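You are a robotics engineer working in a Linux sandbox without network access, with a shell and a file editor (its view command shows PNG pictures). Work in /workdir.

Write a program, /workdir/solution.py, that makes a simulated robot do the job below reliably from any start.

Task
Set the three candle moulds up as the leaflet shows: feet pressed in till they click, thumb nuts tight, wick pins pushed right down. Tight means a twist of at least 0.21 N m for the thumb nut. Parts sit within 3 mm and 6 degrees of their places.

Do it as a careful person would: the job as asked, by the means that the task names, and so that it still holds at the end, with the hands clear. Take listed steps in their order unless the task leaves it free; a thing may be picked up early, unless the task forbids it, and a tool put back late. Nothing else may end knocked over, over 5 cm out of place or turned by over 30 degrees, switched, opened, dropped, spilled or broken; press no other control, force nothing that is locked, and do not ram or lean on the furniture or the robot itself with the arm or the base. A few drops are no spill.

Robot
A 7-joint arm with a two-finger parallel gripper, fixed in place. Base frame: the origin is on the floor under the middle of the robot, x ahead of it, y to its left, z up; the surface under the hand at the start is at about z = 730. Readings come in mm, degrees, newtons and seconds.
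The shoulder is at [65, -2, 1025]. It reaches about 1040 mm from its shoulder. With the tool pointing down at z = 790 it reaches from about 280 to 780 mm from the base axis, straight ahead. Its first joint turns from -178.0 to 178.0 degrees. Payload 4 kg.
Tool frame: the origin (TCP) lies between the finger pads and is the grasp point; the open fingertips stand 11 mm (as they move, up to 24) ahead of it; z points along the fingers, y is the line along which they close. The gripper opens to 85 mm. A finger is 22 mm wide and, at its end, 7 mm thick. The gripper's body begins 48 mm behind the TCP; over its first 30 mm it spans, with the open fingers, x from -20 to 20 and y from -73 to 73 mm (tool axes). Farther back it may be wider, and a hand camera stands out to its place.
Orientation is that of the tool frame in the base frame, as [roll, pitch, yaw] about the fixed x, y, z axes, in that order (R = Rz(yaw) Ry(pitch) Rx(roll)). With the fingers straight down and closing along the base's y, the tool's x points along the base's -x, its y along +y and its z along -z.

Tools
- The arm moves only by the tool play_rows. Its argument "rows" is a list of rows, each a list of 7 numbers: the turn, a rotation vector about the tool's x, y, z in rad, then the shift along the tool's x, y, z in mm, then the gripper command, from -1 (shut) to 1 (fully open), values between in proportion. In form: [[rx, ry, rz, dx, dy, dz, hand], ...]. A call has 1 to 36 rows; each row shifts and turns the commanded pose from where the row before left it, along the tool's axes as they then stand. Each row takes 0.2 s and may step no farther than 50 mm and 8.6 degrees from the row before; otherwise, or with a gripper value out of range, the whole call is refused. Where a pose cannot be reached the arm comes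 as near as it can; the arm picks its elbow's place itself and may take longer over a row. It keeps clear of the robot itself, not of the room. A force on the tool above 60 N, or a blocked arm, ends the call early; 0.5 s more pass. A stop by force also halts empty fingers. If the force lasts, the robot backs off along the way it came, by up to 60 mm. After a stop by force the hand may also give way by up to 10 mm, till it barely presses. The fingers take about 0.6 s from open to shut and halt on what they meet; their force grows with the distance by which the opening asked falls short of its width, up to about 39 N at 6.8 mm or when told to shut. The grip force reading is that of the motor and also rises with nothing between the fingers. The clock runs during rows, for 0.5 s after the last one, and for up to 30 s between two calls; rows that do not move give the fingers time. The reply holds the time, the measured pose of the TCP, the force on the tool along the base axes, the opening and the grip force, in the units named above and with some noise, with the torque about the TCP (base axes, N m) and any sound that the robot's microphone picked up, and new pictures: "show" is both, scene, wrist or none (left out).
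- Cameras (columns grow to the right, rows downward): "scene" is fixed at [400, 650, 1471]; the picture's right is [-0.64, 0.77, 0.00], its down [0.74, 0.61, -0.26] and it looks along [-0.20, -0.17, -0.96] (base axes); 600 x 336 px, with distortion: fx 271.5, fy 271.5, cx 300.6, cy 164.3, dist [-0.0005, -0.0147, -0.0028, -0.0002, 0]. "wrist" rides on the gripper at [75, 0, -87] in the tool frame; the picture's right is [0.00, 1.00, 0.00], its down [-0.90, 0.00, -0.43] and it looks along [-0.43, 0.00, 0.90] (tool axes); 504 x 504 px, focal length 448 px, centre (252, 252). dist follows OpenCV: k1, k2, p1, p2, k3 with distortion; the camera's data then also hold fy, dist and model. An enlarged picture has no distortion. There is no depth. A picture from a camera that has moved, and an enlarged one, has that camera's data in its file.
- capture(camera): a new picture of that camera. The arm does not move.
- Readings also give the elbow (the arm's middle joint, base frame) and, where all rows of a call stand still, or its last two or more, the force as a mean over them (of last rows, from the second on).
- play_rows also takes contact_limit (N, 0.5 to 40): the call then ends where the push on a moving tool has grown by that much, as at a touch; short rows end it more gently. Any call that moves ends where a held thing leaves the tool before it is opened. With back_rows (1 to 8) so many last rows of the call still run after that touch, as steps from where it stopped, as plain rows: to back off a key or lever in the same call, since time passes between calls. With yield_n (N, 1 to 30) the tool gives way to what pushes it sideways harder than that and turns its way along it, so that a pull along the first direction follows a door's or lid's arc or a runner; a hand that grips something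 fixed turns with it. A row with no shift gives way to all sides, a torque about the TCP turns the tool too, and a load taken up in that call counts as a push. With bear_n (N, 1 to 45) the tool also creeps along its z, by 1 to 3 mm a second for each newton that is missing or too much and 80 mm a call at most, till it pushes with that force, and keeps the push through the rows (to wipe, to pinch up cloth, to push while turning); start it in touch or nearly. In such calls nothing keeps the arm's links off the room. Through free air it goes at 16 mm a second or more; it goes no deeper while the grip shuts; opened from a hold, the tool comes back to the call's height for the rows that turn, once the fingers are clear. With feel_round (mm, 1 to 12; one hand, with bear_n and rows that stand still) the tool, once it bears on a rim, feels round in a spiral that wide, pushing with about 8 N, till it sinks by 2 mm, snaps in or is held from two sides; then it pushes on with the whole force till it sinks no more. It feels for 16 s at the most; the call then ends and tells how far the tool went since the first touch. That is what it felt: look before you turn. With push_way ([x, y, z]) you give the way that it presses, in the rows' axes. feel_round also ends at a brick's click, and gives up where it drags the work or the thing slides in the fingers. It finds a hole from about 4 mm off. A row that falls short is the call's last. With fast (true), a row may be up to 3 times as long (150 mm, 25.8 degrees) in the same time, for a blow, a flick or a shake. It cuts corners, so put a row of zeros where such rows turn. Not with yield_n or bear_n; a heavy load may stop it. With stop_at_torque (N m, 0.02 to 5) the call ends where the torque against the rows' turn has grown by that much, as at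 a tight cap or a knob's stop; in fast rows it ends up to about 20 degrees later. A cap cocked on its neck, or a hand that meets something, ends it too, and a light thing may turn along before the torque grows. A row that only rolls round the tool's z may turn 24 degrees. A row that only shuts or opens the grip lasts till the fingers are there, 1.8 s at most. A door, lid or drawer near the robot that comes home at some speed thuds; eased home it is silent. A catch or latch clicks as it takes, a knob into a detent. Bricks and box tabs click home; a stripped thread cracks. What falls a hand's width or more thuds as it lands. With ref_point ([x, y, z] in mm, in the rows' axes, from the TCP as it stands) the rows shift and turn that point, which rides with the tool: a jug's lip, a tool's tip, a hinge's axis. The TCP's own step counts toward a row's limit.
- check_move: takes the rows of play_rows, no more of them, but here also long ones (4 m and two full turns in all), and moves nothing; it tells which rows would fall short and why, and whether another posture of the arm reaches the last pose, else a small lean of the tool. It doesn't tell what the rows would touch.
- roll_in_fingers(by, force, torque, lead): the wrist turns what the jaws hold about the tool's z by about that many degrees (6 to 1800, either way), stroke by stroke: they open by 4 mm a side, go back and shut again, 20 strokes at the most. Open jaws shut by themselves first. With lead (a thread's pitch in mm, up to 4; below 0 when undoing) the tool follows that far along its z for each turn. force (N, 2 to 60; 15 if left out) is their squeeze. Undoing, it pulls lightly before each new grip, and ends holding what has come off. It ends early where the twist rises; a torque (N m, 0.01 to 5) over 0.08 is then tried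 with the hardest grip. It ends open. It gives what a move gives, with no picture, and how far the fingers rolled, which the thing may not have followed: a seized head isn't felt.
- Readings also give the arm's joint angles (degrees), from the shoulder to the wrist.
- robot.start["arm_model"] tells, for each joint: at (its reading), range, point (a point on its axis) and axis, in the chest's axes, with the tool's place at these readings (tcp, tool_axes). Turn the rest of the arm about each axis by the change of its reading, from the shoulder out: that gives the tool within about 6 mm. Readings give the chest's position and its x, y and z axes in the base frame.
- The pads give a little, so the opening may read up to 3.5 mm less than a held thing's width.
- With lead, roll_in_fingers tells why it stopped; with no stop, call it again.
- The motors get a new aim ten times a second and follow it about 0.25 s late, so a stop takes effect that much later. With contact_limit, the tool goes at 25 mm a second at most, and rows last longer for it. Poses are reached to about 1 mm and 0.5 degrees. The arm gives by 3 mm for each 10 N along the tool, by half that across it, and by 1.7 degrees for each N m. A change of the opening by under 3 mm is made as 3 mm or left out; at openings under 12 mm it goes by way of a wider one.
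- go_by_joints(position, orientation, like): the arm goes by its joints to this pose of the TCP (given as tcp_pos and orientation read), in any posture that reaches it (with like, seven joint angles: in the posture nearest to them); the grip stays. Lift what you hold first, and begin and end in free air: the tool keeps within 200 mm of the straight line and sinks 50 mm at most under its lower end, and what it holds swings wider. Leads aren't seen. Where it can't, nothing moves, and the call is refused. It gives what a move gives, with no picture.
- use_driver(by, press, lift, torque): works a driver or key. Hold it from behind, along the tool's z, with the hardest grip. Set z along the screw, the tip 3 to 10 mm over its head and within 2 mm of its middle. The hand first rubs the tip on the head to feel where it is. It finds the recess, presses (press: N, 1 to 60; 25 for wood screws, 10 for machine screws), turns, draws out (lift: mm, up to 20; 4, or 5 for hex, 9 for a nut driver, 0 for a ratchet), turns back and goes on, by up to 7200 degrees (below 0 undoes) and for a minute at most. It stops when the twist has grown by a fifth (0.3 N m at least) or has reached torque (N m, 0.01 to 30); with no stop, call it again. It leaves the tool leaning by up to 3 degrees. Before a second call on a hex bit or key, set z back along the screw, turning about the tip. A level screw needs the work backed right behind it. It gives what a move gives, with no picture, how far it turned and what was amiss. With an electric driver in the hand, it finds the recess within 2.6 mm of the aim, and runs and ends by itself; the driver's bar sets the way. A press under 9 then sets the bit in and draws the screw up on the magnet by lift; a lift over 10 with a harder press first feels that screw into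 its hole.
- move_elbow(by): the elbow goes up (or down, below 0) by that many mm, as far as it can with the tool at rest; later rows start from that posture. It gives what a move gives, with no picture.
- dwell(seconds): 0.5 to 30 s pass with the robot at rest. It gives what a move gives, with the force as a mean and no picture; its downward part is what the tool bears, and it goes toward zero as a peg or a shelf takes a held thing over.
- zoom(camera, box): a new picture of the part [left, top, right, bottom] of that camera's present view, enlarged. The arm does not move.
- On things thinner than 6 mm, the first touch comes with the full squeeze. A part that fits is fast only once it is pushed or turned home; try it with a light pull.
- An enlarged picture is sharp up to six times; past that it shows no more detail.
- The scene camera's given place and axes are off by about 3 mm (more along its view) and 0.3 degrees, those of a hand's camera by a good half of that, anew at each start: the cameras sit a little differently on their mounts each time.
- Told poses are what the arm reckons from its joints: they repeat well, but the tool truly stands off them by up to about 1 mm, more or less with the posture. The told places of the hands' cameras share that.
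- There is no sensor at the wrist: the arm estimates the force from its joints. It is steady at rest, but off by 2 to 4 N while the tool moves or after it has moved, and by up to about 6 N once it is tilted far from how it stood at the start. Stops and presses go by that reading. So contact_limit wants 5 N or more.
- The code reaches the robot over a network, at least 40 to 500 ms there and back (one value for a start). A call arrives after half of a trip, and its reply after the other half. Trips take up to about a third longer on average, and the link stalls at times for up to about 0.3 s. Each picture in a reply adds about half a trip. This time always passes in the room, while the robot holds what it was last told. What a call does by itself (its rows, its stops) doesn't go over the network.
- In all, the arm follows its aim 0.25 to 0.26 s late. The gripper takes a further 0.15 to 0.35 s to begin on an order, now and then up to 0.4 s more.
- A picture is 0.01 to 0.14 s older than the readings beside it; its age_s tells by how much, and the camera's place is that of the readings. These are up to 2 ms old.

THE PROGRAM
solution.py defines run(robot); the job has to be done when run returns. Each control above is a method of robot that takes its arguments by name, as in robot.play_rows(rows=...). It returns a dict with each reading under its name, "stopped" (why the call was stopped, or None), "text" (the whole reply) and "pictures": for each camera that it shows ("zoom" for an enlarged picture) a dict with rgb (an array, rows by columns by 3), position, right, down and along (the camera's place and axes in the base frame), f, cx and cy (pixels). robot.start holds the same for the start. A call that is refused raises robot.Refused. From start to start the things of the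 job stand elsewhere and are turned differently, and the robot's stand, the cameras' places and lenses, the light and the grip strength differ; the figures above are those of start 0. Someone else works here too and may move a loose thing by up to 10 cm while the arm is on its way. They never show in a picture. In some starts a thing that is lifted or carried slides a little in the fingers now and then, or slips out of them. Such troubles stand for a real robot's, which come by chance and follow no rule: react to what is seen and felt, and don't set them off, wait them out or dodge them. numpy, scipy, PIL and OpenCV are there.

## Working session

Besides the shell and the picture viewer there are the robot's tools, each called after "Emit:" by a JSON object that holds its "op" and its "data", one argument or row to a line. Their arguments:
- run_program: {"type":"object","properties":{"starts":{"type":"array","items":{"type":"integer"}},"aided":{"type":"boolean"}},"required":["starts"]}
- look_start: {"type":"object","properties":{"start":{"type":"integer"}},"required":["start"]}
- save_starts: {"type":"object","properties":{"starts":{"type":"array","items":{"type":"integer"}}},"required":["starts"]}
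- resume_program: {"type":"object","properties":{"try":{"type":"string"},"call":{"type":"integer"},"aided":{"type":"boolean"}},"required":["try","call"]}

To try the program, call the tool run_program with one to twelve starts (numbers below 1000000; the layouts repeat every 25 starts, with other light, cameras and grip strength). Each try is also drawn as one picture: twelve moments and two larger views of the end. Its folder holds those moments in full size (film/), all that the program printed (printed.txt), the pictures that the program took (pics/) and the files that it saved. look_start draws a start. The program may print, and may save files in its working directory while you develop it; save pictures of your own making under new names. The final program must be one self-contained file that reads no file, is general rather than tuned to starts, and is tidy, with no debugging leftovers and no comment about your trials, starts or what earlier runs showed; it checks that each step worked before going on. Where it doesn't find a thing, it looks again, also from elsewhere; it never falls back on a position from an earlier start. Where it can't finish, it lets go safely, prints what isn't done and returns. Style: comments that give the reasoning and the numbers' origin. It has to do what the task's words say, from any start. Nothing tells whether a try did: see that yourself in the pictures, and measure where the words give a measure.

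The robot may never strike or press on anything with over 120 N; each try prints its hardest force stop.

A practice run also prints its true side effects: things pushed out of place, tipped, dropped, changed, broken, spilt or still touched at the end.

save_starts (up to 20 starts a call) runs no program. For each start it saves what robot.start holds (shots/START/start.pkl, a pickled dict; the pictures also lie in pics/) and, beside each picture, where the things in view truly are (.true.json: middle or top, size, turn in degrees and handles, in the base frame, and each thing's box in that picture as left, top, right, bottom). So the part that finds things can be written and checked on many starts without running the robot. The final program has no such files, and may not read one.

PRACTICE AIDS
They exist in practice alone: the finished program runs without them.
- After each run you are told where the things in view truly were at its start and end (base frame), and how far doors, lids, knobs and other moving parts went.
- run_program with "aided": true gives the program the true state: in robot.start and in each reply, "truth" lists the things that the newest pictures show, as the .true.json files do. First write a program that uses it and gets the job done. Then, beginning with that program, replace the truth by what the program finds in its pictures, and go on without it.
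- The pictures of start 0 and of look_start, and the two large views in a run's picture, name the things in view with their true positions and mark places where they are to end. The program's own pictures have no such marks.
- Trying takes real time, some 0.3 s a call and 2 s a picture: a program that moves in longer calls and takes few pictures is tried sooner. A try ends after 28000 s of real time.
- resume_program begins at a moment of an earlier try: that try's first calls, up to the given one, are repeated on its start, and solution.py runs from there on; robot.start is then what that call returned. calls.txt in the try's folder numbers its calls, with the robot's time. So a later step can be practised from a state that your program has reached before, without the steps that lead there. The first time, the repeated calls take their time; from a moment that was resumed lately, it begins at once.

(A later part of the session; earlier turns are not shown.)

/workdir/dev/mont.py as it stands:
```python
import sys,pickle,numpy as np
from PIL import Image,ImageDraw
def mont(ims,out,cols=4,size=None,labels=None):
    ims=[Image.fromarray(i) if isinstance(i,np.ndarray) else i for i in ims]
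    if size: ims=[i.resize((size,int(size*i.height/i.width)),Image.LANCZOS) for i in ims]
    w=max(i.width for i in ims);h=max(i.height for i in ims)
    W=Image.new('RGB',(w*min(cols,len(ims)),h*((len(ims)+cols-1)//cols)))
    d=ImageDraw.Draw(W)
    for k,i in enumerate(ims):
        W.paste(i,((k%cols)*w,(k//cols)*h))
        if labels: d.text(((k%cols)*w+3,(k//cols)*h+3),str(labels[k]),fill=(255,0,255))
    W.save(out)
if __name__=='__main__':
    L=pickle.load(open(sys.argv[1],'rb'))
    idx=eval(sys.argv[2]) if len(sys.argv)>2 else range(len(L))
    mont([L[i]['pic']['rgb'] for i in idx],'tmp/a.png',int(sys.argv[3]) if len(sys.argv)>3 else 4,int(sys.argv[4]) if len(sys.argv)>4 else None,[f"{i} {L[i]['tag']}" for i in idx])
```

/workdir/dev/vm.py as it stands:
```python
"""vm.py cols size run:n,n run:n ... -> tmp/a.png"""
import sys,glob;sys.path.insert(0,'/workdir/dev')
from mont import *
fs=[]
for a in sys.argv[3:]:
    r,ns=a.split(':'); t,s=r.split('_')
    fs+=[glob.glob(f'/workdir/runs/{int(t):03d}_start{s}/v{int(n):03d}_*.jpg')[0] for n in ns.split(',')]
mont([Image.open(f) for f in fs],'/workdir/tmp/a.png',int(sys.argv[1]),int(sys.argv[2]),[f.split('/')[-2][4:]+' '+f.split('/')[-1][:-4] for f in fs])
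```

```bash
cd /workdir && cat src/f_job.py
```

```text
# ------------------------------------------------------------------------------------------------
# The job
# ------------------------------------------------------------------------------------------------

TIGHT = 0.3     # N m. The task asks for 0.21; the fingers slip on a nut at about 0.45
NUT_BITE = 6.5  # the fingertips stay this far above a nut's underside: on its rim, not its collar


class Job:
    def __init__(self, robot):
        self.arm, self.scene = Arm(robot), Scene()
        self.held = self.in_hand = None     # the part in the fingers, and its pose in the tool
        self.origin = None                  # where that part lay
        self.tight = False
        self.surveys = itertools.count()

    # Moving and looking -------------------------------------------------------------------------

    def check(self):
        """Raises Trouble if the last move was stopped, or has lost the part."""
        if self.held and self.arm.width < self.held.width - 6:
            raise Trouble(f"the {self.held.name} slipped out")
        if self.arm.stopped:
            raise Trouble(self.arm.stopped)

    def travel(self, goal):
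        """Goes to a pose by a free way. If the arm is in its own way, it is untangled first."""
        arm = self.arm
        load = self.held and (self.in_hand, self.held.box)
        for tangled in (arm.turned_over, True):
            if tangled:
                arm.untangle()
            arm.follow(Room(self.scene, self.held).route(arm.tool, arm.roll, goal, arm.width, load))
            if "robot's body" not in str(arm.stopped):
                self.check()
                if distance(arm.tool, goal) < 10 and turn_between(arm.tool, goal) < 5:
                    return
        raise FellShort("the arm fell short")

    def look_down(self, point):
        with suppress(FellShort):   # a view from nearby will do
            self.travel(overview(point))
        return self.arm.look()

    def look_twice(self, point):
        """Two views from above, 170 mm apart, so that they tell heights as well."""
        aside = 85 * unit(np.cross(UP, point - SHOULDER))
        return [self.look_down(point + way * aside) for way in (-1, 1)]

    def behind_others(self, views, part):
        """The views, told what may hide this part in them."""
        for view in views:
            view.cover = np.r_[view.hand, self.scene.faces(part)]
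        return views

    # Finding things -----------------------------------------------------------------------------

    def find_plate(self, leads):
        """Looks at these points in turn till the plate shows, then makes sure from right above."""
        scene = self.scene
        for point in leads:
            for needed, half in ((0.38, 230), (0.6, 40)):
                views = [self.look_down(point)]
                merit, plate = find_flat(scene.assembly, views, grid(pose([*point[:2], BOARD_Z]),
                                                                    half, 6), range(0, 180, 4))
                if merit < needed:
                    break
                point = plate[:3, 3]
            else:
                return scene.move_plate(plate)
        raise Trouble("the base plate is not to be seen")

    def survey(self):
        """Views of the board and 130 mm round it, in which each spot shows at least twice.

        Every other survey goes the other way round, lest the arm's first joint wind up to its
        stop, and looks from other places.
        """
        again = next(self.surveys) % 2
        row = np.array([-300, -100, 110, 320]) + 45 * again
        path = [(x, -150 - 25 * again) for x in row] + [(x, 140 - 25 * again) for x in row[::-1]]
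        return [self.look_down(apply(self.scene.plate, [x, y, 0]))
                for x, y in (reversed(path) if again else path)]

    def take_stock(self):
        """Finds the plate, the board, every part and other things, and calibrates the camera."""
        arm, scene = self.arm, self.scene
        arm.rise()
        ahead = heading(arm.tool[:3, 3] - SHOULDER)
        self.find_plate([SHOULDER + turn(2, angle) @ [570, 0, 0] for angle in
                         sorted(range(-90, 70, 26), key=lambda angle: abs(angle - ahead))])
        views = self.survey()
        middle, close = scene.plate[:3, 3], []
        for twist in (135, 45, -45, -135):      # the fingertips pass 25 mm over the posts
            self.travel(pose(middle + (POST_TOP + 36) * UP,
                             turn(2, heading(middle - SHOULDER) + twist) @ DOWN))
            close.append(arm.look())
        # End for end, only the plate's outer seats differ. All these views together settle that.
        fits = []
        for yaw in (0, 180):
            mount, plate = calibrate(views, close, scene.plate @ pose(axes=turn(2, yaw)))
            fits.append((agreement(PLATE, plate, views + close)[0], mount, plate))
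        share, arm.mount, plate = max(fits, key=first)
        if share < 0.7:     # it is nearly 0.9 when all is well
            raise Trouble("the views of the base plate don't agree")
        scene.plate = levelled(plate, BOARD_Z)
        for view in views:
            view.camera = view.told @ arm.mount

        yaw = heading(plate[:3, 0])
        merit, board = find_flat(BOARD, views, grid(levelled(plate, TABLE_Z), 110, 5),
                                 yaw + np.arange(-12, 12.1, 1))
        if merit < 0.4:
            raise Trouble("the board is not to be seen")
        if board[:3, 1] @ (middle - SHOULDER) < 0:      # the holder is on the far side
            board = board @ pose(axes=turn(2, 180))
        scene.board, scene.holder = board, board @ pose(HOLDER_PLACE)
        points = grid(board, BOARD_HALF + 30, 10)
        scene.grey = usual_tint(views, points[scene.ground(points, -8) > TABLE_Z])
        scene.table_tint = usual_tint(views, points[scene.ground(points, 8) == TABLE_Z])
        self.find_parts(scene.parts, views)
        scene.clutter = find_clutter(views, scene)

    def find_parts(self, parts, views):
        """Finds these parts in a survey. The plain ones come first, and then can't mislead."""
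        scene, unsure = self.scene, []
        spots = grid(scene.board @ pose([0, 40, 0]), BOARD_HALF + [160, 95], 4)
        for part in sorted(parts, key=lambda part: (part.tint is None, -part.sides)):
            views = self.behind_others(views, part)
            fits = find_part(part, views, scene, spots, scene.haunts(part))
            if fits and fits[0][0] >= SURE:
                part.T = fits[0][1]
            else:
                unsure.append((part, [apply(T, part.hold) for _, T in fits]))
        for part, leads in unsure:
            others = cKDTree(scene.faces().mean(axis=1))
            leads = [point for i, point in enumerate(leads) if others.query(point)[0] > 22
                     and all(np.linalg.norm(point - earlier) > 50 for earlier in leads[:i])]
            self.find_near(part, leads[:6], 50)

    def find_near(self, part, points, half):
        """Looks closer round each of these points, till the part is found. Returns the merit."""
        best = LIKELY, None
        for point in points:
            views = self.behind_others(self.look_twice(point), part)
            best = max([best] + find_part(part, views, self.scene, grid(pose(point), half, 4),
                                          self.scene.haunts(part)), key=first)
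            if best[0] >= SURE:
                break
        merit, part.T = best
        return merit

    def find_again(self, part, point):
        """A part has been moved, has slipped, or wasn't where it seemed to be."""
        if point is None or self.find_near(part, [point], 140) < GOOD:
            self.find_parts([part], self.survey())
        if part.T is None:
            raise Trouble(f"the {part.name} is not to be seen")

    def measure_plate(self, views):
        """The plate is loose and creeps when it is touched, so it is measured before each use."""
        scene = self.scene
        share, plate = refit(scene.assembly, scene.plate, views,
                             lambda: [climb(scene.assembly, scene.plate, views, (0, 0, 0), [2])],
                             0.6, (3, 3, 0.5, 0.01, 0.01, 2))
        if share < 0.45:
            raise PlateMoved("the base plate has moved")
        # A slight error in the camera's height is kept in the pose, as it holds for the parts too.
        scene.move_plate(levelled(plate, np.clip(plate[2, 3], BOARD_Z - 1.5, BOARD_Z + 1.5)))

    def measure_held(self, views):
        """A part turns to the pads as they shut, and may slide between them on the way."""
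        arm, part = self.arm, self.held
        expected = arm.tool @ self.in_hand
        along, closing = expected[:3, 2], arm.tool[:3, 1]
        aside = unit(np.cross(closing, along))
        axes = np.c_[aside, np.cross(along, aside), along]
        # One camera hardly tells how far off a thin pin is. But a pin only slides along itself or
        # swings round its head; the tip alone can't tell which, so both are tried.
        thin = part.kind == "pin"
        doubt = (0.5 if thin else 3, 0.5, 3, 1, 5, 0.01 if part.sides == ROUND else 3)

        def others():
            swings = range(-15, 16, 3) if thin else [0]
            slides = (itertools.product([0], [0], [0, -5]) if thin else
                      itertools.product([0, -4, 4], [0], range(-12, 7, 3)))
            for angle, slide in itertools.product(swings, slides):
                T = turned(expected, turn(closing, angle), apply(expected, part.hold))
                yield shifted(T, axes @ slide)
            if not thin:
                yield climb(part.shape, expected, views, part.hold)
            if part.shape is BRIDGE:
                yield slid(expected, views)

        share, T = refit(part.shape, expected, views, others, 0.9 if thin else 0.8, doubt,
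                         axes=axes, about=part.hold)
        if share < 0.4:
            raise Trouble(f"the {part.name} doesn't show in the fingers")
        self.in_hand = inverse(arm.tool) @ part.like(T, arm.tool @ self.in_hand)
        for view in views:
            view.cover = np.r_[view.hand, apply(T, part.shape.faces)]

    # Taking and setting down --------------------------------------------------------------------

    def choose(self, part):
        """A grasp for the part, and poses to set it down in first, if that is better or needed."""
        room = Room(self.scene, part)
        rise = part.entry - part.rest + 20
        taking, setting, T, grasp = room.plan(part, self.scene.places(part), rise, True)
        cost, spots = taking + setting, None
        if cost > USUAL_COST[part.kind] + 5 + 10 * part.moves:
            for tilt in TILTS[part.kind]:
                free = room.free_spots(part, tilt)
                staged = room.plan(part, free, 20, False)
                if staged[0] + USUAL_COST[part.kind] + 4 < cost and staged[1] < np.inf:
                    cost, T, grasp, spots = 0, *staged[2:], free
                if cost < np.inf:
                    break
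        if cost == np.inf:
            raise Cornered(f"there is no room to take the {part.name}")
        part.T = T
        return grasp, spots

    def take(self, part):
        """Picks a part up. Returns the poses to stand it in, or None if it can go to its place."""
        arm, scene = self.arm, self.scene
        needed = 0.5
        for _ in range(5):
            grasp, spots = self.choose(part)
            part.failed.append(part.T @ grasp.T)
            arm.grip(grasp.width + PLAY)
            self.travel(backed(part.T @ grasp.T, GATE))
            merit, T = measure(part, part.T, self.behind_others([arm.look()], part), scene)
            if merit < needed:
                before = apply(part.T, part.hold)
                self.find_again(part, before)
                if np.linalg.norm(apply(part.T, part.hold) - before) < 3:
                    needed = 0.3    # it is there, but shows badly from so near
                part.failed.pop()
                continue
            part.T = part.like(T, part.T)
            goal = part.T @ grasp.T
            if (distance(backed(goal, GATE), arm.tool) < 15
                    and Room(scene, part).cost(goal, grasp.width, LIFT) < np.inf):
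                break
            part.failed.pop()
        else:
            raise Trouble(f"the {part.name} can't be made out")
        for by in (35, 22):
            arm.line(backed(goal, by))
        if not arm.line(goal, contact_limit=10):
            arm.shift((goal[:3, 3] - arm.tool[:3, 3]) * 0.7)
        elif distance(arm.tool, goal) < 3:      # the fingertips have met the board a little early
            arm.shift(2.5 * UP)
        self.check()
        arm.grip(0)
        if not -4.5 < arm.width - grasp.width < 3 and not -4.5 < arm.width - part.width < 3:
            raise Trouble(f"the fingers didn't get the {part.name}")
        self.held, self.in_hand, self.origin = part, inverse(grasp.T), part.T
        arm.sounds.clear()
        arm.shift(LIFT * UP, step=10)
        self.check()
        part.failed.pop()
        return spots

    def hover(self, spots, rise):
        """Carries the held part to this height over the handiest of these poses. Returns that."""
        G = inverse(self.in_hand)
        room = Room(self.scene, self.held)
        spot = room.best_spot(G, max(self.arm.width, self.held.width), spots, rise - 12)[1]
        if spot is None:
            raise Trouble(f"there is no room to set the {self.held.name} down")
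        self.travel(from_course(within_reach(to_course(shifted(spot, rise * UP) @ G), LONGEST - 4)))
        return spot

    def let_go(self):
        arm, part = self.arm, self.held
        part.T, self.held = arm.tool @ self.in_hand, None
        arm.grip(max(arm.width, part.width) + PLAY)
        arm.retreat(GATE)

    def set_down(self, spots):
        """Sets the held part down in the handiest of these poses."""
        arm = self.arm
        spot = self.hover(spots, LIFT)
        self.measure_held([arm.look()])
        arm.line(shifted(spot, LIFT * UP) @ inverse(self.in_hand))
        arm.line(shifted(spot, 5 * UP) @ inverse(self.in_hand), contact_limit=12)
        self.check()
        arm.shift(-9 * UP, step=2, contact_limit=5)
        self.held.moves += 1
        self.let_go()

    def put_aside(self):
        """Sets the held part on a free spot or back where it lay, if there is room for that."""
        part = self.held
        with suppress(Trouble):
            free = Room(self.scene, part).free_spots(part, TILTS[part.kind][0])
            self.set_down(free + [self.origin])

    def push_out(self, part):
        """Pushes a part that the fingers can't get round into the open."""
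        arm = self.arm
        goal, way = Room(self.scene, part).plan_push(part)
        arm.grip(0)
        self.travel(backed(goal, GATE))
        for by in (35, 20, 10):
            arm.line(backed(goal, by))
        arm.line(backed(goal, -3), step=2, contact_limit=5)
        if distance(arm.tool, goal) < 5:
            arm.shift(way, step=10, contact_limit=10)
            part.T = shifted(part.T, (arm.tool - goal)[:3, 3] * [1, 1, 0])
            arm.shift(-4 * unit(way))
        arm.retreat(GATE)

    # Fitting parts ------------------------------------------------------------------------------

    def sight(self):
        """Measures the held part and its place in one picture, so that the camera's errors cancel.

        Returns the frame in which the place is given. A pin's hole is small, and is in the bridge,
        which has play on the posts; so it is measured itself, in an enlarged picture as well.
        """
        arm, scene = self.arm, self.scene
        views = [arm.look()]
        if self.held.kind == "pin":
            views.append(arm.look(apply(arm.tool @ self.in_hand, -4 * UP)))
        self.measure_held(views)
        self.measure_plate(views[:1])
        if self.held.kind != "pin":
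            return scene.plate
        bridge, = scene.of_kind("bridge")
        bridge.T = fit(BRIDGE, bridge.T, views, (1, 1, 0.3, 0.01, 0.01, 1))
        return bridge.like(bridge.T, scene.plate) @ inverse(bridge.place)

    def put_in(self, part):
        """Lowers the held part into its place, as far as it goes with a light push, and lets go."""
        arm, scene = self.arm, self.scene
        spot = self.hover(scene.places(part), part.entry - part.rest + 32)
        place = inverse(scene.plate) @ shifted(spot, -part.rest * UP)
        # A pin that is held may jam at its foot's hole; let go there, it finds its own way in.
        enough = 25 if part.kind == "pin" else part.rest + 2
        for _ in range(4):
            for heights in ((24, 18, 13), (10, 7, 4.5, 2)):
                goal = self.sight() @ place @ inverse(self.in_hand)
                arm.glide(shifted(goal, part.entry * UP), heights)
                self.check()
            # The arm gives by 3 mm for each 10 N, so the moves aim well below the place.
            aim = self.lowest(goal) if part.kind == "foot" else -10
            for limit in (6, 14):
                arm.shift((goal[2, 3] + aim - arm.tool[2, 3]) * UP, step=2, contact_limit=limit)
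                height = arm.tool[2, 3] - goal[2, 3]
                if not enough < height < part.entry - 1:
                    break
            if height <= enough and arm.width > part.width - 6:
                return self.let_go()
            arm.shift((part.entry + 30 - height) * UP, step=10)
            self.check()
        raise Trouble(f"the {part.name} doesn't go in")

    def lowest(self, goal):
        """How far above goal the hand has to stop, to keep 3 mm from a seat's rim and the posts."""
        room, boxes = Room(self.scene, self.held), hand_boxes(self.arm.width)
        return next((height for height in np.arange(0, self.held.rest, 0.5)
                     if min(room.gaps(shifted(goal, height * UP), boxes)) >= 3), self.held.rest)

    def inspect(self, part):
        """Measures a part on the plate from where the hand is. Returns how much too high it is."""
        scene = self.scene
        scene.mark(part, False)
        view = self.arm.look()
        view.cover = np.r_[view.hand, apply(part.T, part.shape.faces)]
        try:
            self.measure_plate([view])
        finally:
            scene.mark(part, part.fast)
        place = scene.plate @ part.place
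        # It may have stayed where it was let go, or have dropped from there.
        guesses = [pose([*place[:2, 3], z], part.T[:3, :3])
                   for z in np.arange(max(part.T[2, 3], place[2, 3]), place[2, 3] - 1.5, -2.5)]
        views = self.behind_others([view], part)
        share, T = refit(part.shape, guesses[0], views, lambda: guesses[1:], 1,
                         (1, 1, 3, 2, 2, 0.01 if part.sides == ROUND else 8))
        if share < 0.45 or not scene.accept(part, T):
            raise Trouble(f"the {part.name} doesn't sit in its place")
        return T[2, 3] - place[2, 3]

    def press(self, part, opening, forces):
        """Presses on a part's top with the fingertips, harder each time, till it clicks.

        Returns how far above its place the part was felt to stand.
        """
        arm, scene = self.arm, self.scene
        above = part.T[2, 3] - (scene.plate @ part.place)[2, 3]
        arm.grip(opening)
        G = pose((part.shape.high[2] + fingertip(opening)) * UP, DOWN)
        spots = [shifted(part.T @ spin, -above * UP) for spin in part.turns]
        spot = Room(scene, part).best_spot(G, max(opening - PLAY, 0), spots, above + 10)[1]
        if spot is None:
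            raise Trouble(f"there is no room to press the {part.name}")
        goal = spot @ G
        self.travel(shifted(goal, (above + 22) * UP))
        arm.glide(goal, above + np.array([14, 9, 5]))
        for force in forces:
            arm.shift((goal[2, 3] - 5 - force - arm.tool[2, 3]) * UP, step=2, contact_limit=force)
            if "snap" in arm.sounds:
                break
        height = arm.tool[2, 3] - goal[2, 3]
        part.T = shifted(part.T, (max(height, 0) - above) * UP)
        arm.retreat(50)
        arm.grip(part.width + PLAY)
        return height

    def install(self, part):
        """One try at getting a part from where it lies into its place."""
        for _ in range(6):
            spots = self.take(part)
            if spots is None:
                break
            self.set_down(spots)
        else:
            raise Trouble(f"the {part.name} doesn't stand up")
        self.put_in(part)
        self.inspect(part)

    def seat(self, part):
        """Presses a foot in till it clicks, or a pin right down, or runs a nut down its thread."""
        arm, scene = self.arm, self.scene
        if part.kind == "foot":
            # It clicks at about 20 N. The fingertips stand on its top ring, 12 mm from its axis.
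            for _ in range(3):
                if not part.fast and "snap" not in arm.sounds:
                    self.press(part, 24, (15, 25, 33))
                part.fast = part.fast or "snap" in arm.sounds
                arm.sounds.clear()
                self.inspect(part)
                if part.fast:
                    return
            raise Trouble(f"the {part.name} doesn't click")
        if part.kind == "pin":
            # The pads give by about 1 mm. A pin that isn't felt at all is not in its hole.
            if not any(-2.5 < self.press(part, 0, (force,)) < 1 for force in (12, 25)):
                scene.mark(part, False)
                raise Trouble("the wick pin doesn't go right down")
            scene.mark(part, True)
        if part.kind == "nut":
            self.run_down(part)

    # The thumb nuts -----------------------------------------------------------------------------

    def over_nut(self, nut):
        """Brings the open hand upright over a nut on its post. Returns the gap under the nut."""
        arm = self.arm
        upright = turn(2, heading(nut.T[:3, 3] - SHOULDER)) @ DOWN
        goal = pose(nut.T[:3, 3] + (NUT_BITE + fingertip(nut.width) + 20) * UP, upright)
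        arm.grip(nut.width + PLAY + 6)
        self.travel(goal)
        return self.inspect(nut)

    def turn_nut(self, nut, angle, torque):
        """Turns the nut under the hand on by this angle. Returns whether this twist came first."""
        arm = self.arm
        yaw = heading(arm.tool[:3, 0])
        yaw += (heading(nut.T[:3, 0]) - yaw + 15) % 30 - 15     # facing two of its twelve sides
        bite = nut.gap + NUT_BITE + fingertip(nut.width)
        goal = pose(apply(self.scene.plate @ nut.place, bite * UP), turn(2, yaw) @ DOWN)
        arm.glide(goal, (14, 9, 4, 0))
        self.check()
        nut.fast = True
        angle, reached = arm.screw(angle, torque)
        down = angle / 360 * THREAD_LEAD
        nut.gap, nut.T = nut.gap - down, nut.T @ pose(-down * UP, turn(2, -angle))
        arm.grip(nut.width + PLAY + 6)
        arm.retreat(20)
        return reached

    def run_down(self, nut):
        """Runs a nut down with a light grip, till it all but touches the bridge.

        Counted turns give the gap to 0.1 mm. A picture is only good to 1 mm, but shows whether the
        nut has followed the fingers.
        """
        for _ in range(8):
            seen = self.over_nut(nut)
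            if abs(seen - nut.gap) > 1.6:
                nut.gap = seen - 0.5    # better to stop too soon
            if nut.gap < 0.25:
                return
            angle = min((nut.gap - 0.1) / THREAD_LEAD * 360, 750)   # one call does no more
            if self.turn_nut(nut, angle, 0.08) and nut.gap < 1.6:
                nut.gap = 0.0
                return
        raise Trouble("the thumb nut doesn't run down its thread")

    def tighten(self):
        """Tightens the nuts alternately, a twelfth of a turn at a time, till each was tight twice.

        They have to go down evenly. The bridge is a lever on the outer tubes: a nut that is ahead
        lifts the far end nine times as much, and then tips its tube and foot out of their seat.
        """
        nuts = self.scene.of_kind("nut")
        for _ in range(36):
            nut, other = sorted(nuts, key=lambda nut: (nut.firm, -nut.gap))
            if nut.firm == 2:
                return
            self.over_nut(nut)
            if self.turn_nut(nut, 30, TIGHT):
                nut.firm += 1
            else:   # the bridge may have settled, so the other nut has to be tried again as well
                nut.firm, other.firm = 0, min(other.firm, 1)
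        raise Trouble("a thumb nut doesn't get tight")

    # The whole ----------------------------------------------------------------------------------

    def recover(self, part, trouble):
        """Gets the hand free and empty after a mishap, and finds out where things are now."""
        arm, scene = self.arm, self.scene
        if isinstance(trouble, Cornered):
            with suppress(Trouble):
                self.push_out(part)
        where = None if part.T is None else apply(part.T, part.hold)
        if self.held:
            arm.grip(0)
            if arm.width < part.width - 6:
                self.held, where = None, arm.tool[:3, 3]
        if not self.held:
            arm.grip(max(arm.width, part.width + PLAY))
            if arm.tool[2, 3] < 950:
                arm.retreat(40)
        if isinstance(trouble, PlateMoved):
            self.find_plate([scene.plate[:3, 3]] * 2)
        if self.held and part.kind != "pin":    # a fresh grip may help; a pin is best just kept
            self.put_aside()
        elif not self.held and not part.placed:
            self.find_again(part, where)
            scene.accept(part, part.T)

    def attend_to(self, part, step):
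        """Does a step, and tries again after mishaps. Returns whether it got done."""
        for _ in range(5):
            try:
                step()
                return True
            except (Trouble, self.arm.robot.Refused) as trouble:
                print(f"Trouble: {trouble}.")
                with suppress(Trouble, self.arm.robot.Refused):
                    self.recover(part, trouble)
        return False

    def finish(self, part):
        """Takes a part from whatever stage it is at to the end of its step."""
        if self.held:
            self.put_in(part)
            self.inspect(part)
        elif not part.placed:
            if part.T is None:
                self.find_again(part, None)
            self.install(part)
        self.seat(part)

    def work(self):
        """Goes through the leaflet's steps, each only once the one before is complete."""
        scene = self.scene
        try:
            self.take_stock()
        except Trouble as trouble:
            print(f"Trouble: {trouble}.")
            self.take_stock()
        for kind in ("foot", "tube", "bridge", "nut", "pin"):
            parts = scene.of_kind(kind)
            for part in 2 * parts:      # one that can't be got at may be free after the others
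                if not part.done and self.held in (None, part):
                    part.done = self.attend_to(part, partial(self.finish, part))
            if not all(part.done for part in parts):
                return
            if kind == "nut":
                self.tight = self.attend_to(parts[0], self.tighten)
                if not self.tight:
                    return

    def withdraw(self):
        """Sets down what the hand still holds, and raises it well above everything."""
        arm = self.arm
        if self.held:
            self.put_aside()
        if self.held:
            arm.shift((TABLE_Z - arm.tool[2, 3]) * UP, step=5, contact_limit=5)
            self.let_go()
        arm.rise()


def run(robot):
    """Does the job as far as it can be done, and says what is left."""
    job = Job(robot)
    try:
        job.work()
    except Exception as trouble:    # whatever it was, the hand has to end up empty and clear
        print(f"Trouble: {trouble}.")
    with suppress(Trouble, robot.Refused):
        job.withdraw()
    names = Counter(part.name for part in job.scene.parts if not part.done)
    left = [f"{count} {name}{'s' * (count > 1)} to fit" for name, count in names.items()]
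    left += [] if job.tight else ["the thumb nuts to tighten"]
    print(f"Not done. Still left: {', '.join(left)}." if left else "The moulds are set up.")
```

```bash
cd /workdir && python dev/vm.py 4 380 58_260:45,46,48,52,56,57,59,62,63,122,123,125 && grep -n "def measure\b" -A48 src/*.py | head -120
```

```text
src/e_search.py:197:def measure(part, T, views, scene):
src/e_search.py-198-    """Fits a loose part from the guess T. Returns the merit of the fit, and the pose.
src/e_search.py-199-
src/e_search.py-200-    A right fit scores 0.6 to 0.95, or 0.5 for a lying tube, whose sides mirror the table. Straight
src/e_search.py-201-    edges of other things may score that much too, so the pose also has to make sense: it rests on
src/e_search.py-202-    something, is no other part's, and doesn't frame bare ground; and one that lies on another
src/e_search.py-203-    thing may owe its score to that. A slight tilt is hard to tell from none, so the part counts
src/e_search.py-204-    as upright unless that fits worse.
src/e_search.py-205-    """
src/e_search.py-206-    shape = part.shape
src/e_search.py-207-    views = [view for view in views if view.sees(apply(T, [part.hold]))[0]]
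src/e_search.py-208-    if not views:
src/e_search.py-209-        return 0, T
src/e_search.py-210-    others = cKDTree(np.concatenate([apply(A, other.cloud) for other, A in scene.things(part)]))
src/e_search.py-211-    twins = [apply(other.T, shape.middle) for other in scene.of_kind(part.kind)
src/e_search.py-212-             if other is not part and other.T is not None]
src/e_search.py-213-
src/e_search.py-214-    def merit(T):
src/e_search.py-215-        share, count = agreement(shape, T, views)
src/e_search.py-216-        if part.kind == "pin":      # its rod alone fits end for end as well
src/e_search.py-217-            hits, shown = agreement(PIN_HEAD, T, views)
src/e_search.py-218-            share = min(share, hits * shown / (shown + 10) + 0.3)
src/e_search.py-219-        cloud = apply(T, shape.cloud)
src/e_search.py-220-        lowest = (cloud[:, 2] - scene.ground(cloud)).min()
src/e_search.py-221-        floating = min(abs(lowest), others.query(cloud, distance_upper_bound=30)[0].min())
src/e_search.py-222-        middle = apply(T, shape.middle)
src/e_search.py-223-        taken = any(np.linalg.norm(middle - twin) < part.width / 2 for twin in twins)
src/e_search.py-224-        perched = cloud[:, 2].min() > BOARD_Z + 8 and T[2, 2] < 0.9
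src/e_search.py-225-        return (share * count / (count + 20) - (max(floating, -lowest - SEAT_HIGH, 2.5) - 2.5) / 30
src/e_search.py-226-                - 0.2 * taken - 0.1 * perched - max(0.35 - stands_out(cloud, views, scene), 0))
src/e_search.py-227-
src/e_search.py-228-    def stood(T):
src/e_search.py-229-        T = turned(T, swing(T[:3, 2], UP * np.sign(T[2, 2])), apply(T, part.hold))
src/e_search.py-230-        floors = np.r_[scene.ground(T[None, :3, 3]), scene.tops(T[None, :3, 3], part)]
src/e_search.py-231-        T[2, 3] = min(floors + shape.high[2] * (T[2, 2] < 0), key=lambda z: abs(z - T[2, 3]))
src/e_search.py-232-        doubt = (8, 8, 0.01, 0.7, 0.7, 0.01) if part.kind == "pin" else FLAT    # pins have play
src/e_search.py-233-        return fit(shape, T, views, doubt, NARROW)
src/e_search.py-234-
src/e_search.py-235-    def head_room(T):
src/e_search.py-236-        head = apply(T, [part.hold])
src/e_search.py-237-        return head[0, 2] - scene.ground(head)[0] - part.width / 2
src/e_search.py-238-
src/e_search.py-239-    near = fit(shape, T, views, (2, 2, 1, 3, 3, 5), NARROW)
src/e_search.py-240-    far = fit(shape, climb(shape, T, views, part.hold), views, reaches=NARROW)
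src/e_search.py-241-    near, far = (max((A @ end for end in part.ends), key=lambda A: A[2, 2]) for A in (near, far))
src/e_search.py-242-    # One view hardly tells a small part's tilt, so there the guess is given some credit.
src/e_search.py-243-    near, far = (merit(near), near), (merit(far), far)
src/e_search.py-244-    best = near if near[0] + 0.08 * (len(views) == 1) > far[0] else far
src/e_search.py-245-    level = [stood(A) for _, A in (near, far) if abs(A[2, 2]) > np.cos(np.radians(10))]
```

View /workdir/tmp/a.png

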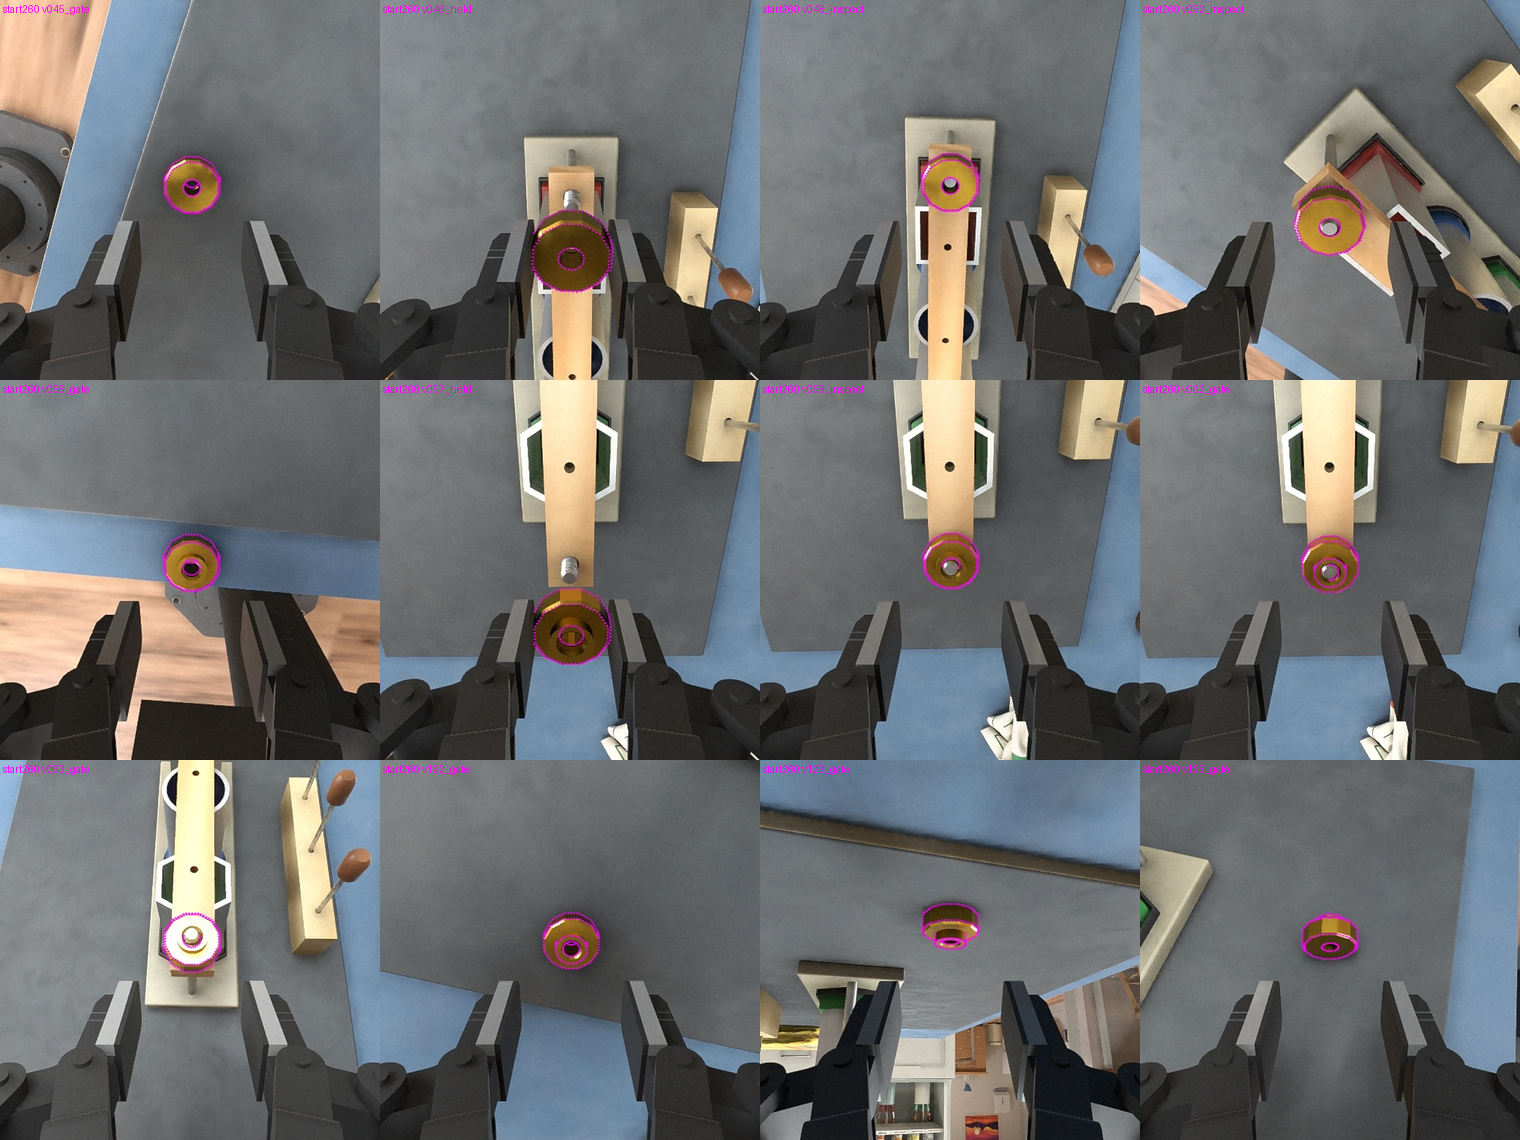

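```bash
cd /workdir && sed -n 245,330p src/e_search.py && grep -n "NUT" src/a_shapes.py src/d_scene.py src/e_search.py src/b_vision.py && cat dev/ld.py
```

```text
    level = [stood(A) for _, A in (near, far) if abs(A[2, 2]) > np.cos(np.radians(10))]
    if part.kind == "nut":      # from above, only its small collar tells which way up it is
        over = turned(T, T[:3, :3] @ DOWN @ T[:3, :3].T, apply(T, shape.middle))
        level += [stood(climb(shape, stood(A), views, part.hold, [2])) for A in (T, over)]
    if part.kind == "pin":      # so thin that its height is unsure; but a lying one's head is down
        level += [fit(shape, shifted(A, -head_room(A) * UP), views, (8, 8, 0.01, 3, 3, 15), NARROW,
                      about=part.hold) for _, A in (near, far) if abs(head_room(A)) < 4.5]
    if not level:
        return best
    share, T = max([(merit(A), A) for A in level], key=first)
    if part.kind == "bridge" and LIKELY < share < 0.82:     # its long edges alone score up to 0.8
        along = stood(slid(T, views))
        share, T = max((share, T), (merit(along), along), key=first)
    return (max(share, best[0]), T) if share > min(best[0] - 0.12, SURE) else best


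def find_part(part, views, scene, spots, guesses):
    """Looks for a part at these poses, then on these spots. Returns fits, the best first."""
    fits, leads = [measure(part, T, views, scene) for T in guesses], []
    if any(merit >= SURE for merit, _ in fits):
        return sorted(fits, key=first, reverse=True)
    spots = np.c_[spots[:, :2], scene.ground(spots)]
    taken = [apply(T, shape.cloud) for shape, T in scene.things(part) if shape is not HOLDER]
    free = cKDTree(np.concatenate(taken)[:, :2]).query(spots[:, :2])[0] > part.width / 3
    tops = np.c_[spots[:, :2], scene.tops(spots, part)]
    layers = spots[free], tops[~free | (tops[:, 2] > spots[:, 2])]  # on the ground, and on things
    shares = [colour_share(part, view, scene) for view in views]

    def colour(points):
        seen = np.array([view.sees(points) for view in views])
        found = [pick_up(share, view.project(points)) for share, view in zip(shares, views)]
        return (seen * found).sum(axis=0) / np.maximum(seen.sum(axis=0), 1)

    def filled(T, spots):
        """A tube's highlights pass for its edges; so its colour has to show all along it, too."""
        if part.kind != "tube":
            return 1
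        return np.mean([colour(spots + apply(T, height * UP)) for height in (10, 40, 70)], axis=0)

    def try_out(tilts, spots, most):
        poses = list(lying(part, tilts, 8))
        spots = spots[colour(spots + apply(poses[0], part.hold)) > 0.3]
        found = matches(part.shape, poses, views, spots, most, part.width * 0.8, filled)
        for rank, T in enumerate(found):
            leads.append((rank, apply(T, part.hold)))
            fits.append(measure(part, T, views, scene))
            if fits[-1][0] >= SURE:
                return True

    # Most parts stand upright or nearly so. Other ways to lie are tried only if none fits well.
    usual = [[0], [90]] if part.kind in ("tube", "pin") else [[0]]
    if not any(try_out(tilts, spots, 5) for spots in layers for tilts in usual):
        spots = np.concatenate(layers)
        for _, lead in sorted(leads, key=first)[:8]:
            near = spots[np.linalg.norm((spots - lead)[:, :2], axis=1) < 25]
            if any(try_out(tilts, near, 1) for tilts in ([17], [45], [90], [180])):
                break
    return sorted(fits, key=first, reverse=True)


def find_clutter(views, scene):
    """Points round the space that other things may fill: all that no view has seen through.

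    Views from above can't bound the height of wide things, so that is taken from what they are:
    cloths and tins stay under 65 mm, and the leaflet leans back from 15 mm behind the board.
    """
    u, v, h = np.meshgrid(*(np.arange(*span, 6.0) for span in ((-520, 560), (-170, 400), (6, 275))),
                          indexing="ij")
    filled = h < np.maximum(1.45 * (v - BOARD_HALF[1] - 15), 65)
    points = apply(scene.board, np.stack([u, v, h], axis=-1)[filled])
    empty = points[:, 2] < scene.ground(points, 4) + 4
    lowest_first = sorted(scene.things(), key=lambda thing: apply(thing[1], thing[0].middle)[2])
    for view in views:
        # How far each pixel sees: to the ground, or to one of the known things. Shadows are ground
        # too, but white paper or cloth is not.
        bare = np.float32(9999) * (shade(view, scene) < 1.35)
        free = cv2.morphologyEx(bare, cv2.MORPH_OPEN, np.ones((5, 5)))
        for shape, T in lowest_first:
            for face in apply(T, shape.faces):
                corners = np.round(view.project(face)).astype(np.int32)
                depth = float(np.linalg.norm(face - view.eye, axis=1).max())
                cv2.fillConvexPoly(free, corners, depth)
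                cv2.polylines(free, [corners], True, depth, 5)
        free = cv2.dilate(free, np.ones((3, 3))) * view.clear
        empty |= np.linalg.norm(points - view.eye, axis=1) < pick_up(free, view.project(points))
    known = cKDTree(np.concatenate([apply(T, shape.cloud) for shape, T in scene.things()]))
src/a_shapes.py:126:NUT_HIGH = 16.0
src/a_shapes.py:245:NUT = Shape([lathe(12, [(4.2, 2), (4.2, 1.2), (5.3, 0), (7.9, 0), (7.9, 5.8), (13.5, 5.8),
src/a_shapes.py:246:                        (14.5, 6.8), (14.5, 15), (13.5, NUT_HIGH), (4.4, NUT_HIGH), (4.2, 2)],
src/d_scene.py:111:    nuts = [Part("thumb nut", NUT, 12, 29, (0.1, -0.45), [(10, 6.5), (11, 5), (11, 2.5)], 8,
import sys,pickle,glob,time;sys.path.insert(0,'/workdir/dev')
from mont import mont
src=''.join(open(f).read() for f in sorted(glob.glob('/workdir/src/*.py')))
exec(compile(src,'src','exec'))
np.set_printoptions(precision=2,suppress=True,linewidth=180)
def load(s,run='009'):
    L=pickle.load(open(f'/workdir/runs/{run}_start{s}/log.pkl','rb'));T={}
    for e in L:
        for t in e['truth'] or []: T[(t['name'],tuple(t['centre']))]=t
    return L,list(T.values())
def draw(v,items,k=1):
    im=cv2.resize(v.rgb,None,fx=k,fy=k,interpolation=cv2.INTER_CUBIC)
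    for sh,T in items:
        for p in outline(sh,T,v)[1]:
            cv2.circle(im,tuple(np.round(((p+.5)*k-.5)*16).astype(int)),10,(255,0,255),-1,cv2.LINE_AA,4)
    return im
def mk(e):
    v=View(e['pic']); tool=v.told@inverse(CAMERA); v.hand=v.cover=apply(tool,box_faces(hand_boxes(e['w'])[:8])); return v
def base(s):
    L,T=load(s); t=[t for t in T if t['name']=='mould base plate'][0]
    P=pose([*t['centre'][:2],739],turn(2,t['yaw']))
    vs=[mk(e) for e in L if e['tag'] in('survey','cal')]
    P=fit(PLATE,P,vs,doubt=(8,8,3,.01,.01,5)); m,P=calibrate(vs,P)
    sc=Scene(); sc.plate=P; vs=vs[:8]
    sc.board=fit(BOARD,P@pose([0,-30,-9]),vs,FLAT,WIDE); sc.holder=sc.board@pose([0,134,9])
    g=grid(sc.board@pose(9*UP),BOARD_HALF-10,10)
    sc.grey=np.median(np.concatenate([pick_up(v.tint,v.project(g))[v.sees(g)] for v in vs]),axis=0)
    g=grid(sc.board,BOARD_HALF+30,10); g=g[sc.ground(g,8)==730]
    sc.table_tint=np.median(np.concatenate([pick_up(v.tint,v.project(g))[v.sees(g)] for v in vs]),axis=0)
    return sc,vs,T
def tname(t): return t['name'].replace('mould ','').replace('wick bridge','bridge')
def crops(shape,T,vs,half=60,k=3,about=None):
    out=[]
    for v in vs:
        c=apply(T,shape.middle if about is None else about)
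        if not v.sees(c[None])[0]: continue
        im=cv2.resize(v.rgb,None,fx=k,fy=k,interpolation=cv2.INTER_CUBIC)
        _,px,n=outline(shape,T,v); off=edge_offsets(v,px,n,2) if len(px) else []
        for p,o in zip(px,off): cv2.circle(im,tuple(np.round(((p+.5)*k-.5)*16).astype(int)),14,(0,255,0) if abs(o)<1 else (255,0,0),-1,cv2.LINE_AA,4)
        out.append(cv2.getRectSubPix(im,(2*half*k,2*half*k),tuple(map(float,v.project(c)*k))))
    return out
import json
from PIL import Image
def pics(run,w=85):
    out=[]
    for f in sorted(glob.glob(f'/workdir/runs/{run}/pics/*_wrist.json'))[1:]:
        j=json.load(open(f)); j['rgb']=np.array(Image.open(f[:-5]+'.png').convert('RGB'))
        out.append(mk(dict(pic=j,w=w)))
    return out
def ps(T):
    return None if T is None else f"{T[:3,3].round(1)} y{heading(T[:3,0]):.1f} t{angle_between(T[:3,2],UP):.1f}"
def state(f):
    st=pickle.load(open(glob.glob(f)[0],'rb')); sc=Scene()
    for k in ('plate','board','grey','table_tint','clutter'): setattr(sc,k,st[k])
    sc.holder=sc.board@pose(HOLDER_PLACE)
    for p,(T,pl) in zip(sc.parts,st['parts']): p.T,p.placed=T,pl
    sc.mark(sc.parts[0],sc.parts[0].placed)
    return sc,st
import re
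def view_at(run,call,st=None):
    "the wrist view taken at (or last before) this call; .tool is the tool's pose"
    caps=[int(l.split()[0]) for l in open(f'runs/{run}/calls.txt') if 'capture' in l]
    k=max(i for i,c in enumerate(caps) if c<=call); f=sorted(glob.glob(f'runs/{run}/pics/*_wrist.json'),key=lambda f:int(f.split('/')[-1].split('_')[0]))[k-len(caps)]
    w=[float(re.findall(r'\] ([\d.]+) \[',l)[-1]) for l in open(f'runs/{run}/arm.txt') if int(l.split()[0])<=caps[k]][-1]
    j=json.load(open(f)); j['rgb']=np.array(Image.open(f[:-5]+'.png').convert('RGB'))
    v=mk(dict(pic=j,w=w)); v.tool=v.told@inverse(CAMERA); v.w=w
    if st: v.camera=v.told@st['mount']
    return v
def events(run,word,name=None):
    "(call, line, part name, grasp style) of log lines with this word"
    cur=g=None
    for l in open(f'runs/{run}/log.txt'):
        if '==' in l: cur=re.search(r'== ([a-z -]+)',l)[1].strip()
        if ' grasp ' in l: g=tuple(map(float,re.search(r'\((.*?)\)',l)[1].split(',')))
        if f' {word} ' in l and (name is None or cur and name in cur): yield int(l.split()[0]),l,cur,g
def state_at(run,call):
    return state([f for f in sorted(glob.glob(f'runs/{run}/state_*')) if int(f.split('state_')[1][:4])<=call][-1])
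RUNS=lambda pat='02[6-9]*': [d[5:] for d in sorted(glob.glob('runs/'+pat))]
```

```bash
cd /workdir && cat src/b_vision.py
```

```text
# ------------------------------------------------------------------------------------------------
# Fitting a shape to pictures
# ------------------------------------------------------------------------------------------------

class View:
    """A picture, its camera's pose, and the faces (fingers, other parts) that hide things in it."""

    def __init__(self, picture, hand=np.zeros((0, 4, 3))):
        self.rgb = picture["rgb"]
        self.f = picture["f"]
        self.centre = np.array([picture["cx"], picture["cy"]]) - 0.5    # counted in pixel middles
        u, _, vt = np.linalg.svd(np.c_[picture["right"], picture["down"], picture["along"]])
        self.told = self.camera = pose(picture["position"], u @ vt)
        self.hand = self.cover = hand
        self.smooth = cv2.GaussianBlur(self.rgb.astype(np.float32), (0, 0), 0.8)
        self.fields, self.shade = {}, None      # kept for directions() and shade()

    @property
    def eye(self):
        return self.camera[:3, 3]

    def project(self, points):
        q = (points - self.eye) @ self.camera[:3, :3]
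        return q[..., :2] / np.maximum(q[..., 2:], 1.0) * self.f + self.centre

    def contains(self, pixels, border=3):
        size = np.array(self.rgb.shape[1::-1])
        return ((pixels >= border) & (pixels <= size - 1 - border)).all(axis=-1)

    def scale(self, point):
        """Pixels per mm at this point."""
        return self.f / max((point - self.eye) @ self.camera[:3, 2], 1.0)

    @cached_property
    def clear(self):
        """1 where the picture shows the room, 0 where it shows the fingers."""
        mask = np.ones(self.rgb.shape[:2], np.float32)
        for face in self.project(self.hand):
            cv2.fillConvexPoly(mask, np.round(face).astype(np.int32), 0)
        return cv2.erode(mask, np.ones((7, 7)))

    def directions(self, point):
        """The edges' direction as (cos, sin) of twice its angle, spread over 2 mm at this point."""
        blur = max(2, round(2 * min(self.scale(point), 4)))
        if blur not in self.fields:
            image = np.sqrt(self.smooth) * 16       # evens out contrast between light and shade
            gx, gy = (cv2.Sobel(image, -1, *d, scale=1 / 8) for d in ((1, 0), (0, 1)))
            weight = self.clear / ((gx * gx + gy * gy).sum(axis=2) + 5.0 ** 2)  # grain is below 5
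            field = np.dstack([(gx * gx - gy * gy).sum(axis=2), 2 * (gx * gy).sum(axis=2)])
            self.fields[blur] = cv2.GaussianBlur(field * weight[..., None], (0, 0), blur) * blur / 2
        return self.fields[blur]

    @cached_property
    def tint(self):
        """Red and blue against green, as logarithms. The exposure doesn't change this."""
        light = np.log(self.smooth + 6)
        return light[..., [0, 2]] - light[..., [1]]

    def sees(self, points):
        """Which of these points lie in the picture, and not behind the fingers."""
        return pick_up(self.clear, self.project(points)) > 0


def sample(image, pixels):
    """The image's values at a 2D array of pixel places; zero outside it."""
    return cv2.remap(image, pixels.astype(np.float32), None, cv2.INTER_LINEAR)


def pick_up(image, pixels):
    """The image's values at a list of pixel places, however long; zero outside it."""
    x, y = np.round(np.clip(pixels, -1, image.shape[1::-1])).astype(int).T
    return np.pad(image, [(0, 1), (0, 1)] + [(0, 0)] * (image.ndim - 2))[y, x]


def hidden(points, eye, faces):
    """Which points lie at least half a millimetre behind one of these convex faces."""
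    faces = (faces - eye).astype(np.float32)
    normals = np.cross(faces[:, 2] - faces[:, 0], faces[:, 3] - faces[:, 1])
    depths = (normals * faces[:, 0]).sum(axis=1)
    front = depths < 0
    if not front.any() or not len(points):
        return np.zeros(len(points), bool)
    faces, rays = faces[front], (points - eye).astype(np.float32)
    rays *= 1 - 0.5 / np.linalg.norm(rays, axis=1, keepdims=True)
    behind = rays @ normals[front].T < depths[front]
    for k in range(4):
        behind &= rays @ np.cross(faces[:, k], faces[:, (k + 1) % 4]).T <= 0
    return behind.any(axis=1)


def outline(shape, T, view, clip=True):
    """The edge points that the view should show: their indices, pixels, and normals in it."""
    eye = apply(inverse(T), view.eye)
    a, b = (((eye - shape.points) * n).sum(axis=1) > 0 for n in shape.normals)
    i = np.flatnonzero(np.where(shape.crease, a | b, a != b))
    if clip:
        i = i[view.contains(view.project(apply(T, shape.points[i])))]
        i = i[~hidden(apply(T, shape.points[i]), view.eye, view.cover)]
    i = i[~hidden(shape.points[i], eye, shape.faces)]
    pixels = view.project(apply(T, shape.points[i]))
    along = view.project(apply(T, shape.points[i] + 0.1 * shape.tangents[i])) - pixels
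    # Edges that run toward the camera crowd into a few pixels and would count many times over.
    keep = np.linalg.norm(along, axis=1) > 0.025 * view.scale(apply(T, shape.middle))
    return i[keep], pixels[keep], unit(along[keep])[:, ::-1] * [1, -1]


def edge_offsets(view, pixels, normals, reach):
    """For each pixel, how far along its normal a clear edge lies; nan where there is none."""
    steps = np.arange(-reach - 2, reach + 3)
    line = pixels[:, None] + steps[None, :, None] * normals[:, None]
    aside = normals[:, None, ::-1] * [1.5, -1.5]
    left, middle, right = (sample(view.smooth, line + k * aside) for k in (-1, 0, 1))
    profile = (left + middle + right) / 3
    slope = np.linalg.norm(profile[:, 2:] - profile[:, :-2], axis=2) / 2
    slant = np.linalg.norm(right - left, axis=2)[:, 2:-2] / 3
    before, here, after = slope[:, :-2], slope[:, 1:-1], slope[:, 2:]
    # An edge is a peak of the slope above the grain, and runs within 30 degrees of the model's.
    peak = (here >= before) & (here > after) & (here > 2.0) & (slant < 0.6 * here + 0.5)
    merit = peak * np.minimum(here, 7.0) * np.exp(-1.5 * (steps[2:-2] / reach) ** 2)
    rows, best = np.arange(len(pixels)), merit.argmax(axis=1)
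    before, here, after = before[rows, best], here[rows, best], after[rows, best]
    between = 0.5 * (before - after) / np.minimum(before - 2 * here + after, -1e-6)
    return np.where(merit[rows, best] > 0, steps[best + 2] + between, np.nan)


def edge_equations(shape, T, view, reach, about):
    """Each matched edge point's miss in mm, and how a small shift and turn would close it.

    Returns the rows, the misses, their weights, and how many points the view should show.
    """
    i, pixels, normals = outline(shape, T, view)
    if not len(i):
        return np.zeros((0, 6)), np.zeros(0), np.zeros(0), 0
    scale = view.scale(apply(T, shape.middle))
    reach = max(2, round(reach * scale))
    offsets = edge_offsets(view, pixels, normals, reach)
    ok = np.isfinite(offsets)
    points, normals = apply(T, shape.points[i[ok]]), normals[ok]
    across = np.c_[normals, -((pixels[ok] - view.centre) * normals).sum(axis=1) / view.f]
    across = across @ view.camera[:3, :3].T
    scales = view.f / ((points - view.eye) @ view.camera[:3, 2])
    # A point is good to about 0.7 px, but its neighbours share part of its error.
    weights = 1 / ((1.5 / scales) ** 2 + 0.3 ** 2) / (1 + (offsets[ok] / (0.35 * reach)) ** 2)
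    rows = np.c_[across, np.cross(points - about, across)]
    return rows, offsets[ok] / scales, weights, len(i)


def agreement(shape, T, views):
    """The share of the shape's edge points that have an edge under them, and their number."""
    hits = count = 0
    for view in views:
        _, pixels, normals = outline(shape, T, view)
        if len(pixels):
            slack = max(1.0, 0.4 * view.scale(apply(T, shape.middle)))
            hits += (abs(edge_offsets(view, pixels, normals, int(slack) + 1)) < slack).sum()
            count += len(pixels)
    return hits / max(count, 1), count


FREE = (8, 8, 8, 15, 15, 15)            # how far a guess may be off: along and about x, y, z
FLAT = (8, 8, 0.01, 0.01, 0.01, 15)     # the same for a thing that stands on a known surface


def fit(shape, T, views, doubt=FREE, reaches=(3, 3, 2, 1.5, 1, 0.7, 0.7), axes=EYE, about=None):
    """Moves the pose T till the shape's edges lie on those in the views.

    doubt is given in these axes, for turns about this point of the shape. reaches is how far
    from the model, in mm, each round looks for edges.
    """
    about = shape.middle if about is None else about
    frame = np.kron(np.eye(2), axes)
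    prior = frame @ np.diag(1 / np.r_[doubt[:3], np.radians(doubt[3:])] ** 2) @ frame.T
    moved = np.zeros(6)
    for reach in reaches:
        pivot = apply(T, about)
        found = [edge_equations(shape, T, view, reach, pivot)[:3] for view in views]
        rows, misses, weights = map(np.concatenate, zip(*found))
        step = np.linalg.solve(rows.T @ (rows * weights[:, None]) + prior,
                               rows.T @ (weights * misses) - prior @ moved)
        moved += step
        T = shifted(turned(T, cv2.Rodrigues(step[3:])[0], pivot), step[:3])
    return T


def refit(shape, T, views, others, enough, doubt, **options):
    """Fits from the guess T, and if less than enough of the edges agree, from those of others().

    Returns the share that agrees, and the pose. Another fit has to be clearly better, and gains
    nothing by moving edges out of sight.
    """
    T = fit(shape, T, views, doubt, **options)
    best, count = agreement(shape, T, views)
    needed = best + 0.04
    for guess in others() if best < enough else []:
        guess = fit(shape, guess, views, doubt, **options)
        share, shown = agreement(shape, guess, views)
        if share * min(shown / max(count, 1), 1) > needed:
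            best, T, needed = share, guess, share * min(shown / max(count, 1), 1)
    return best, T
```

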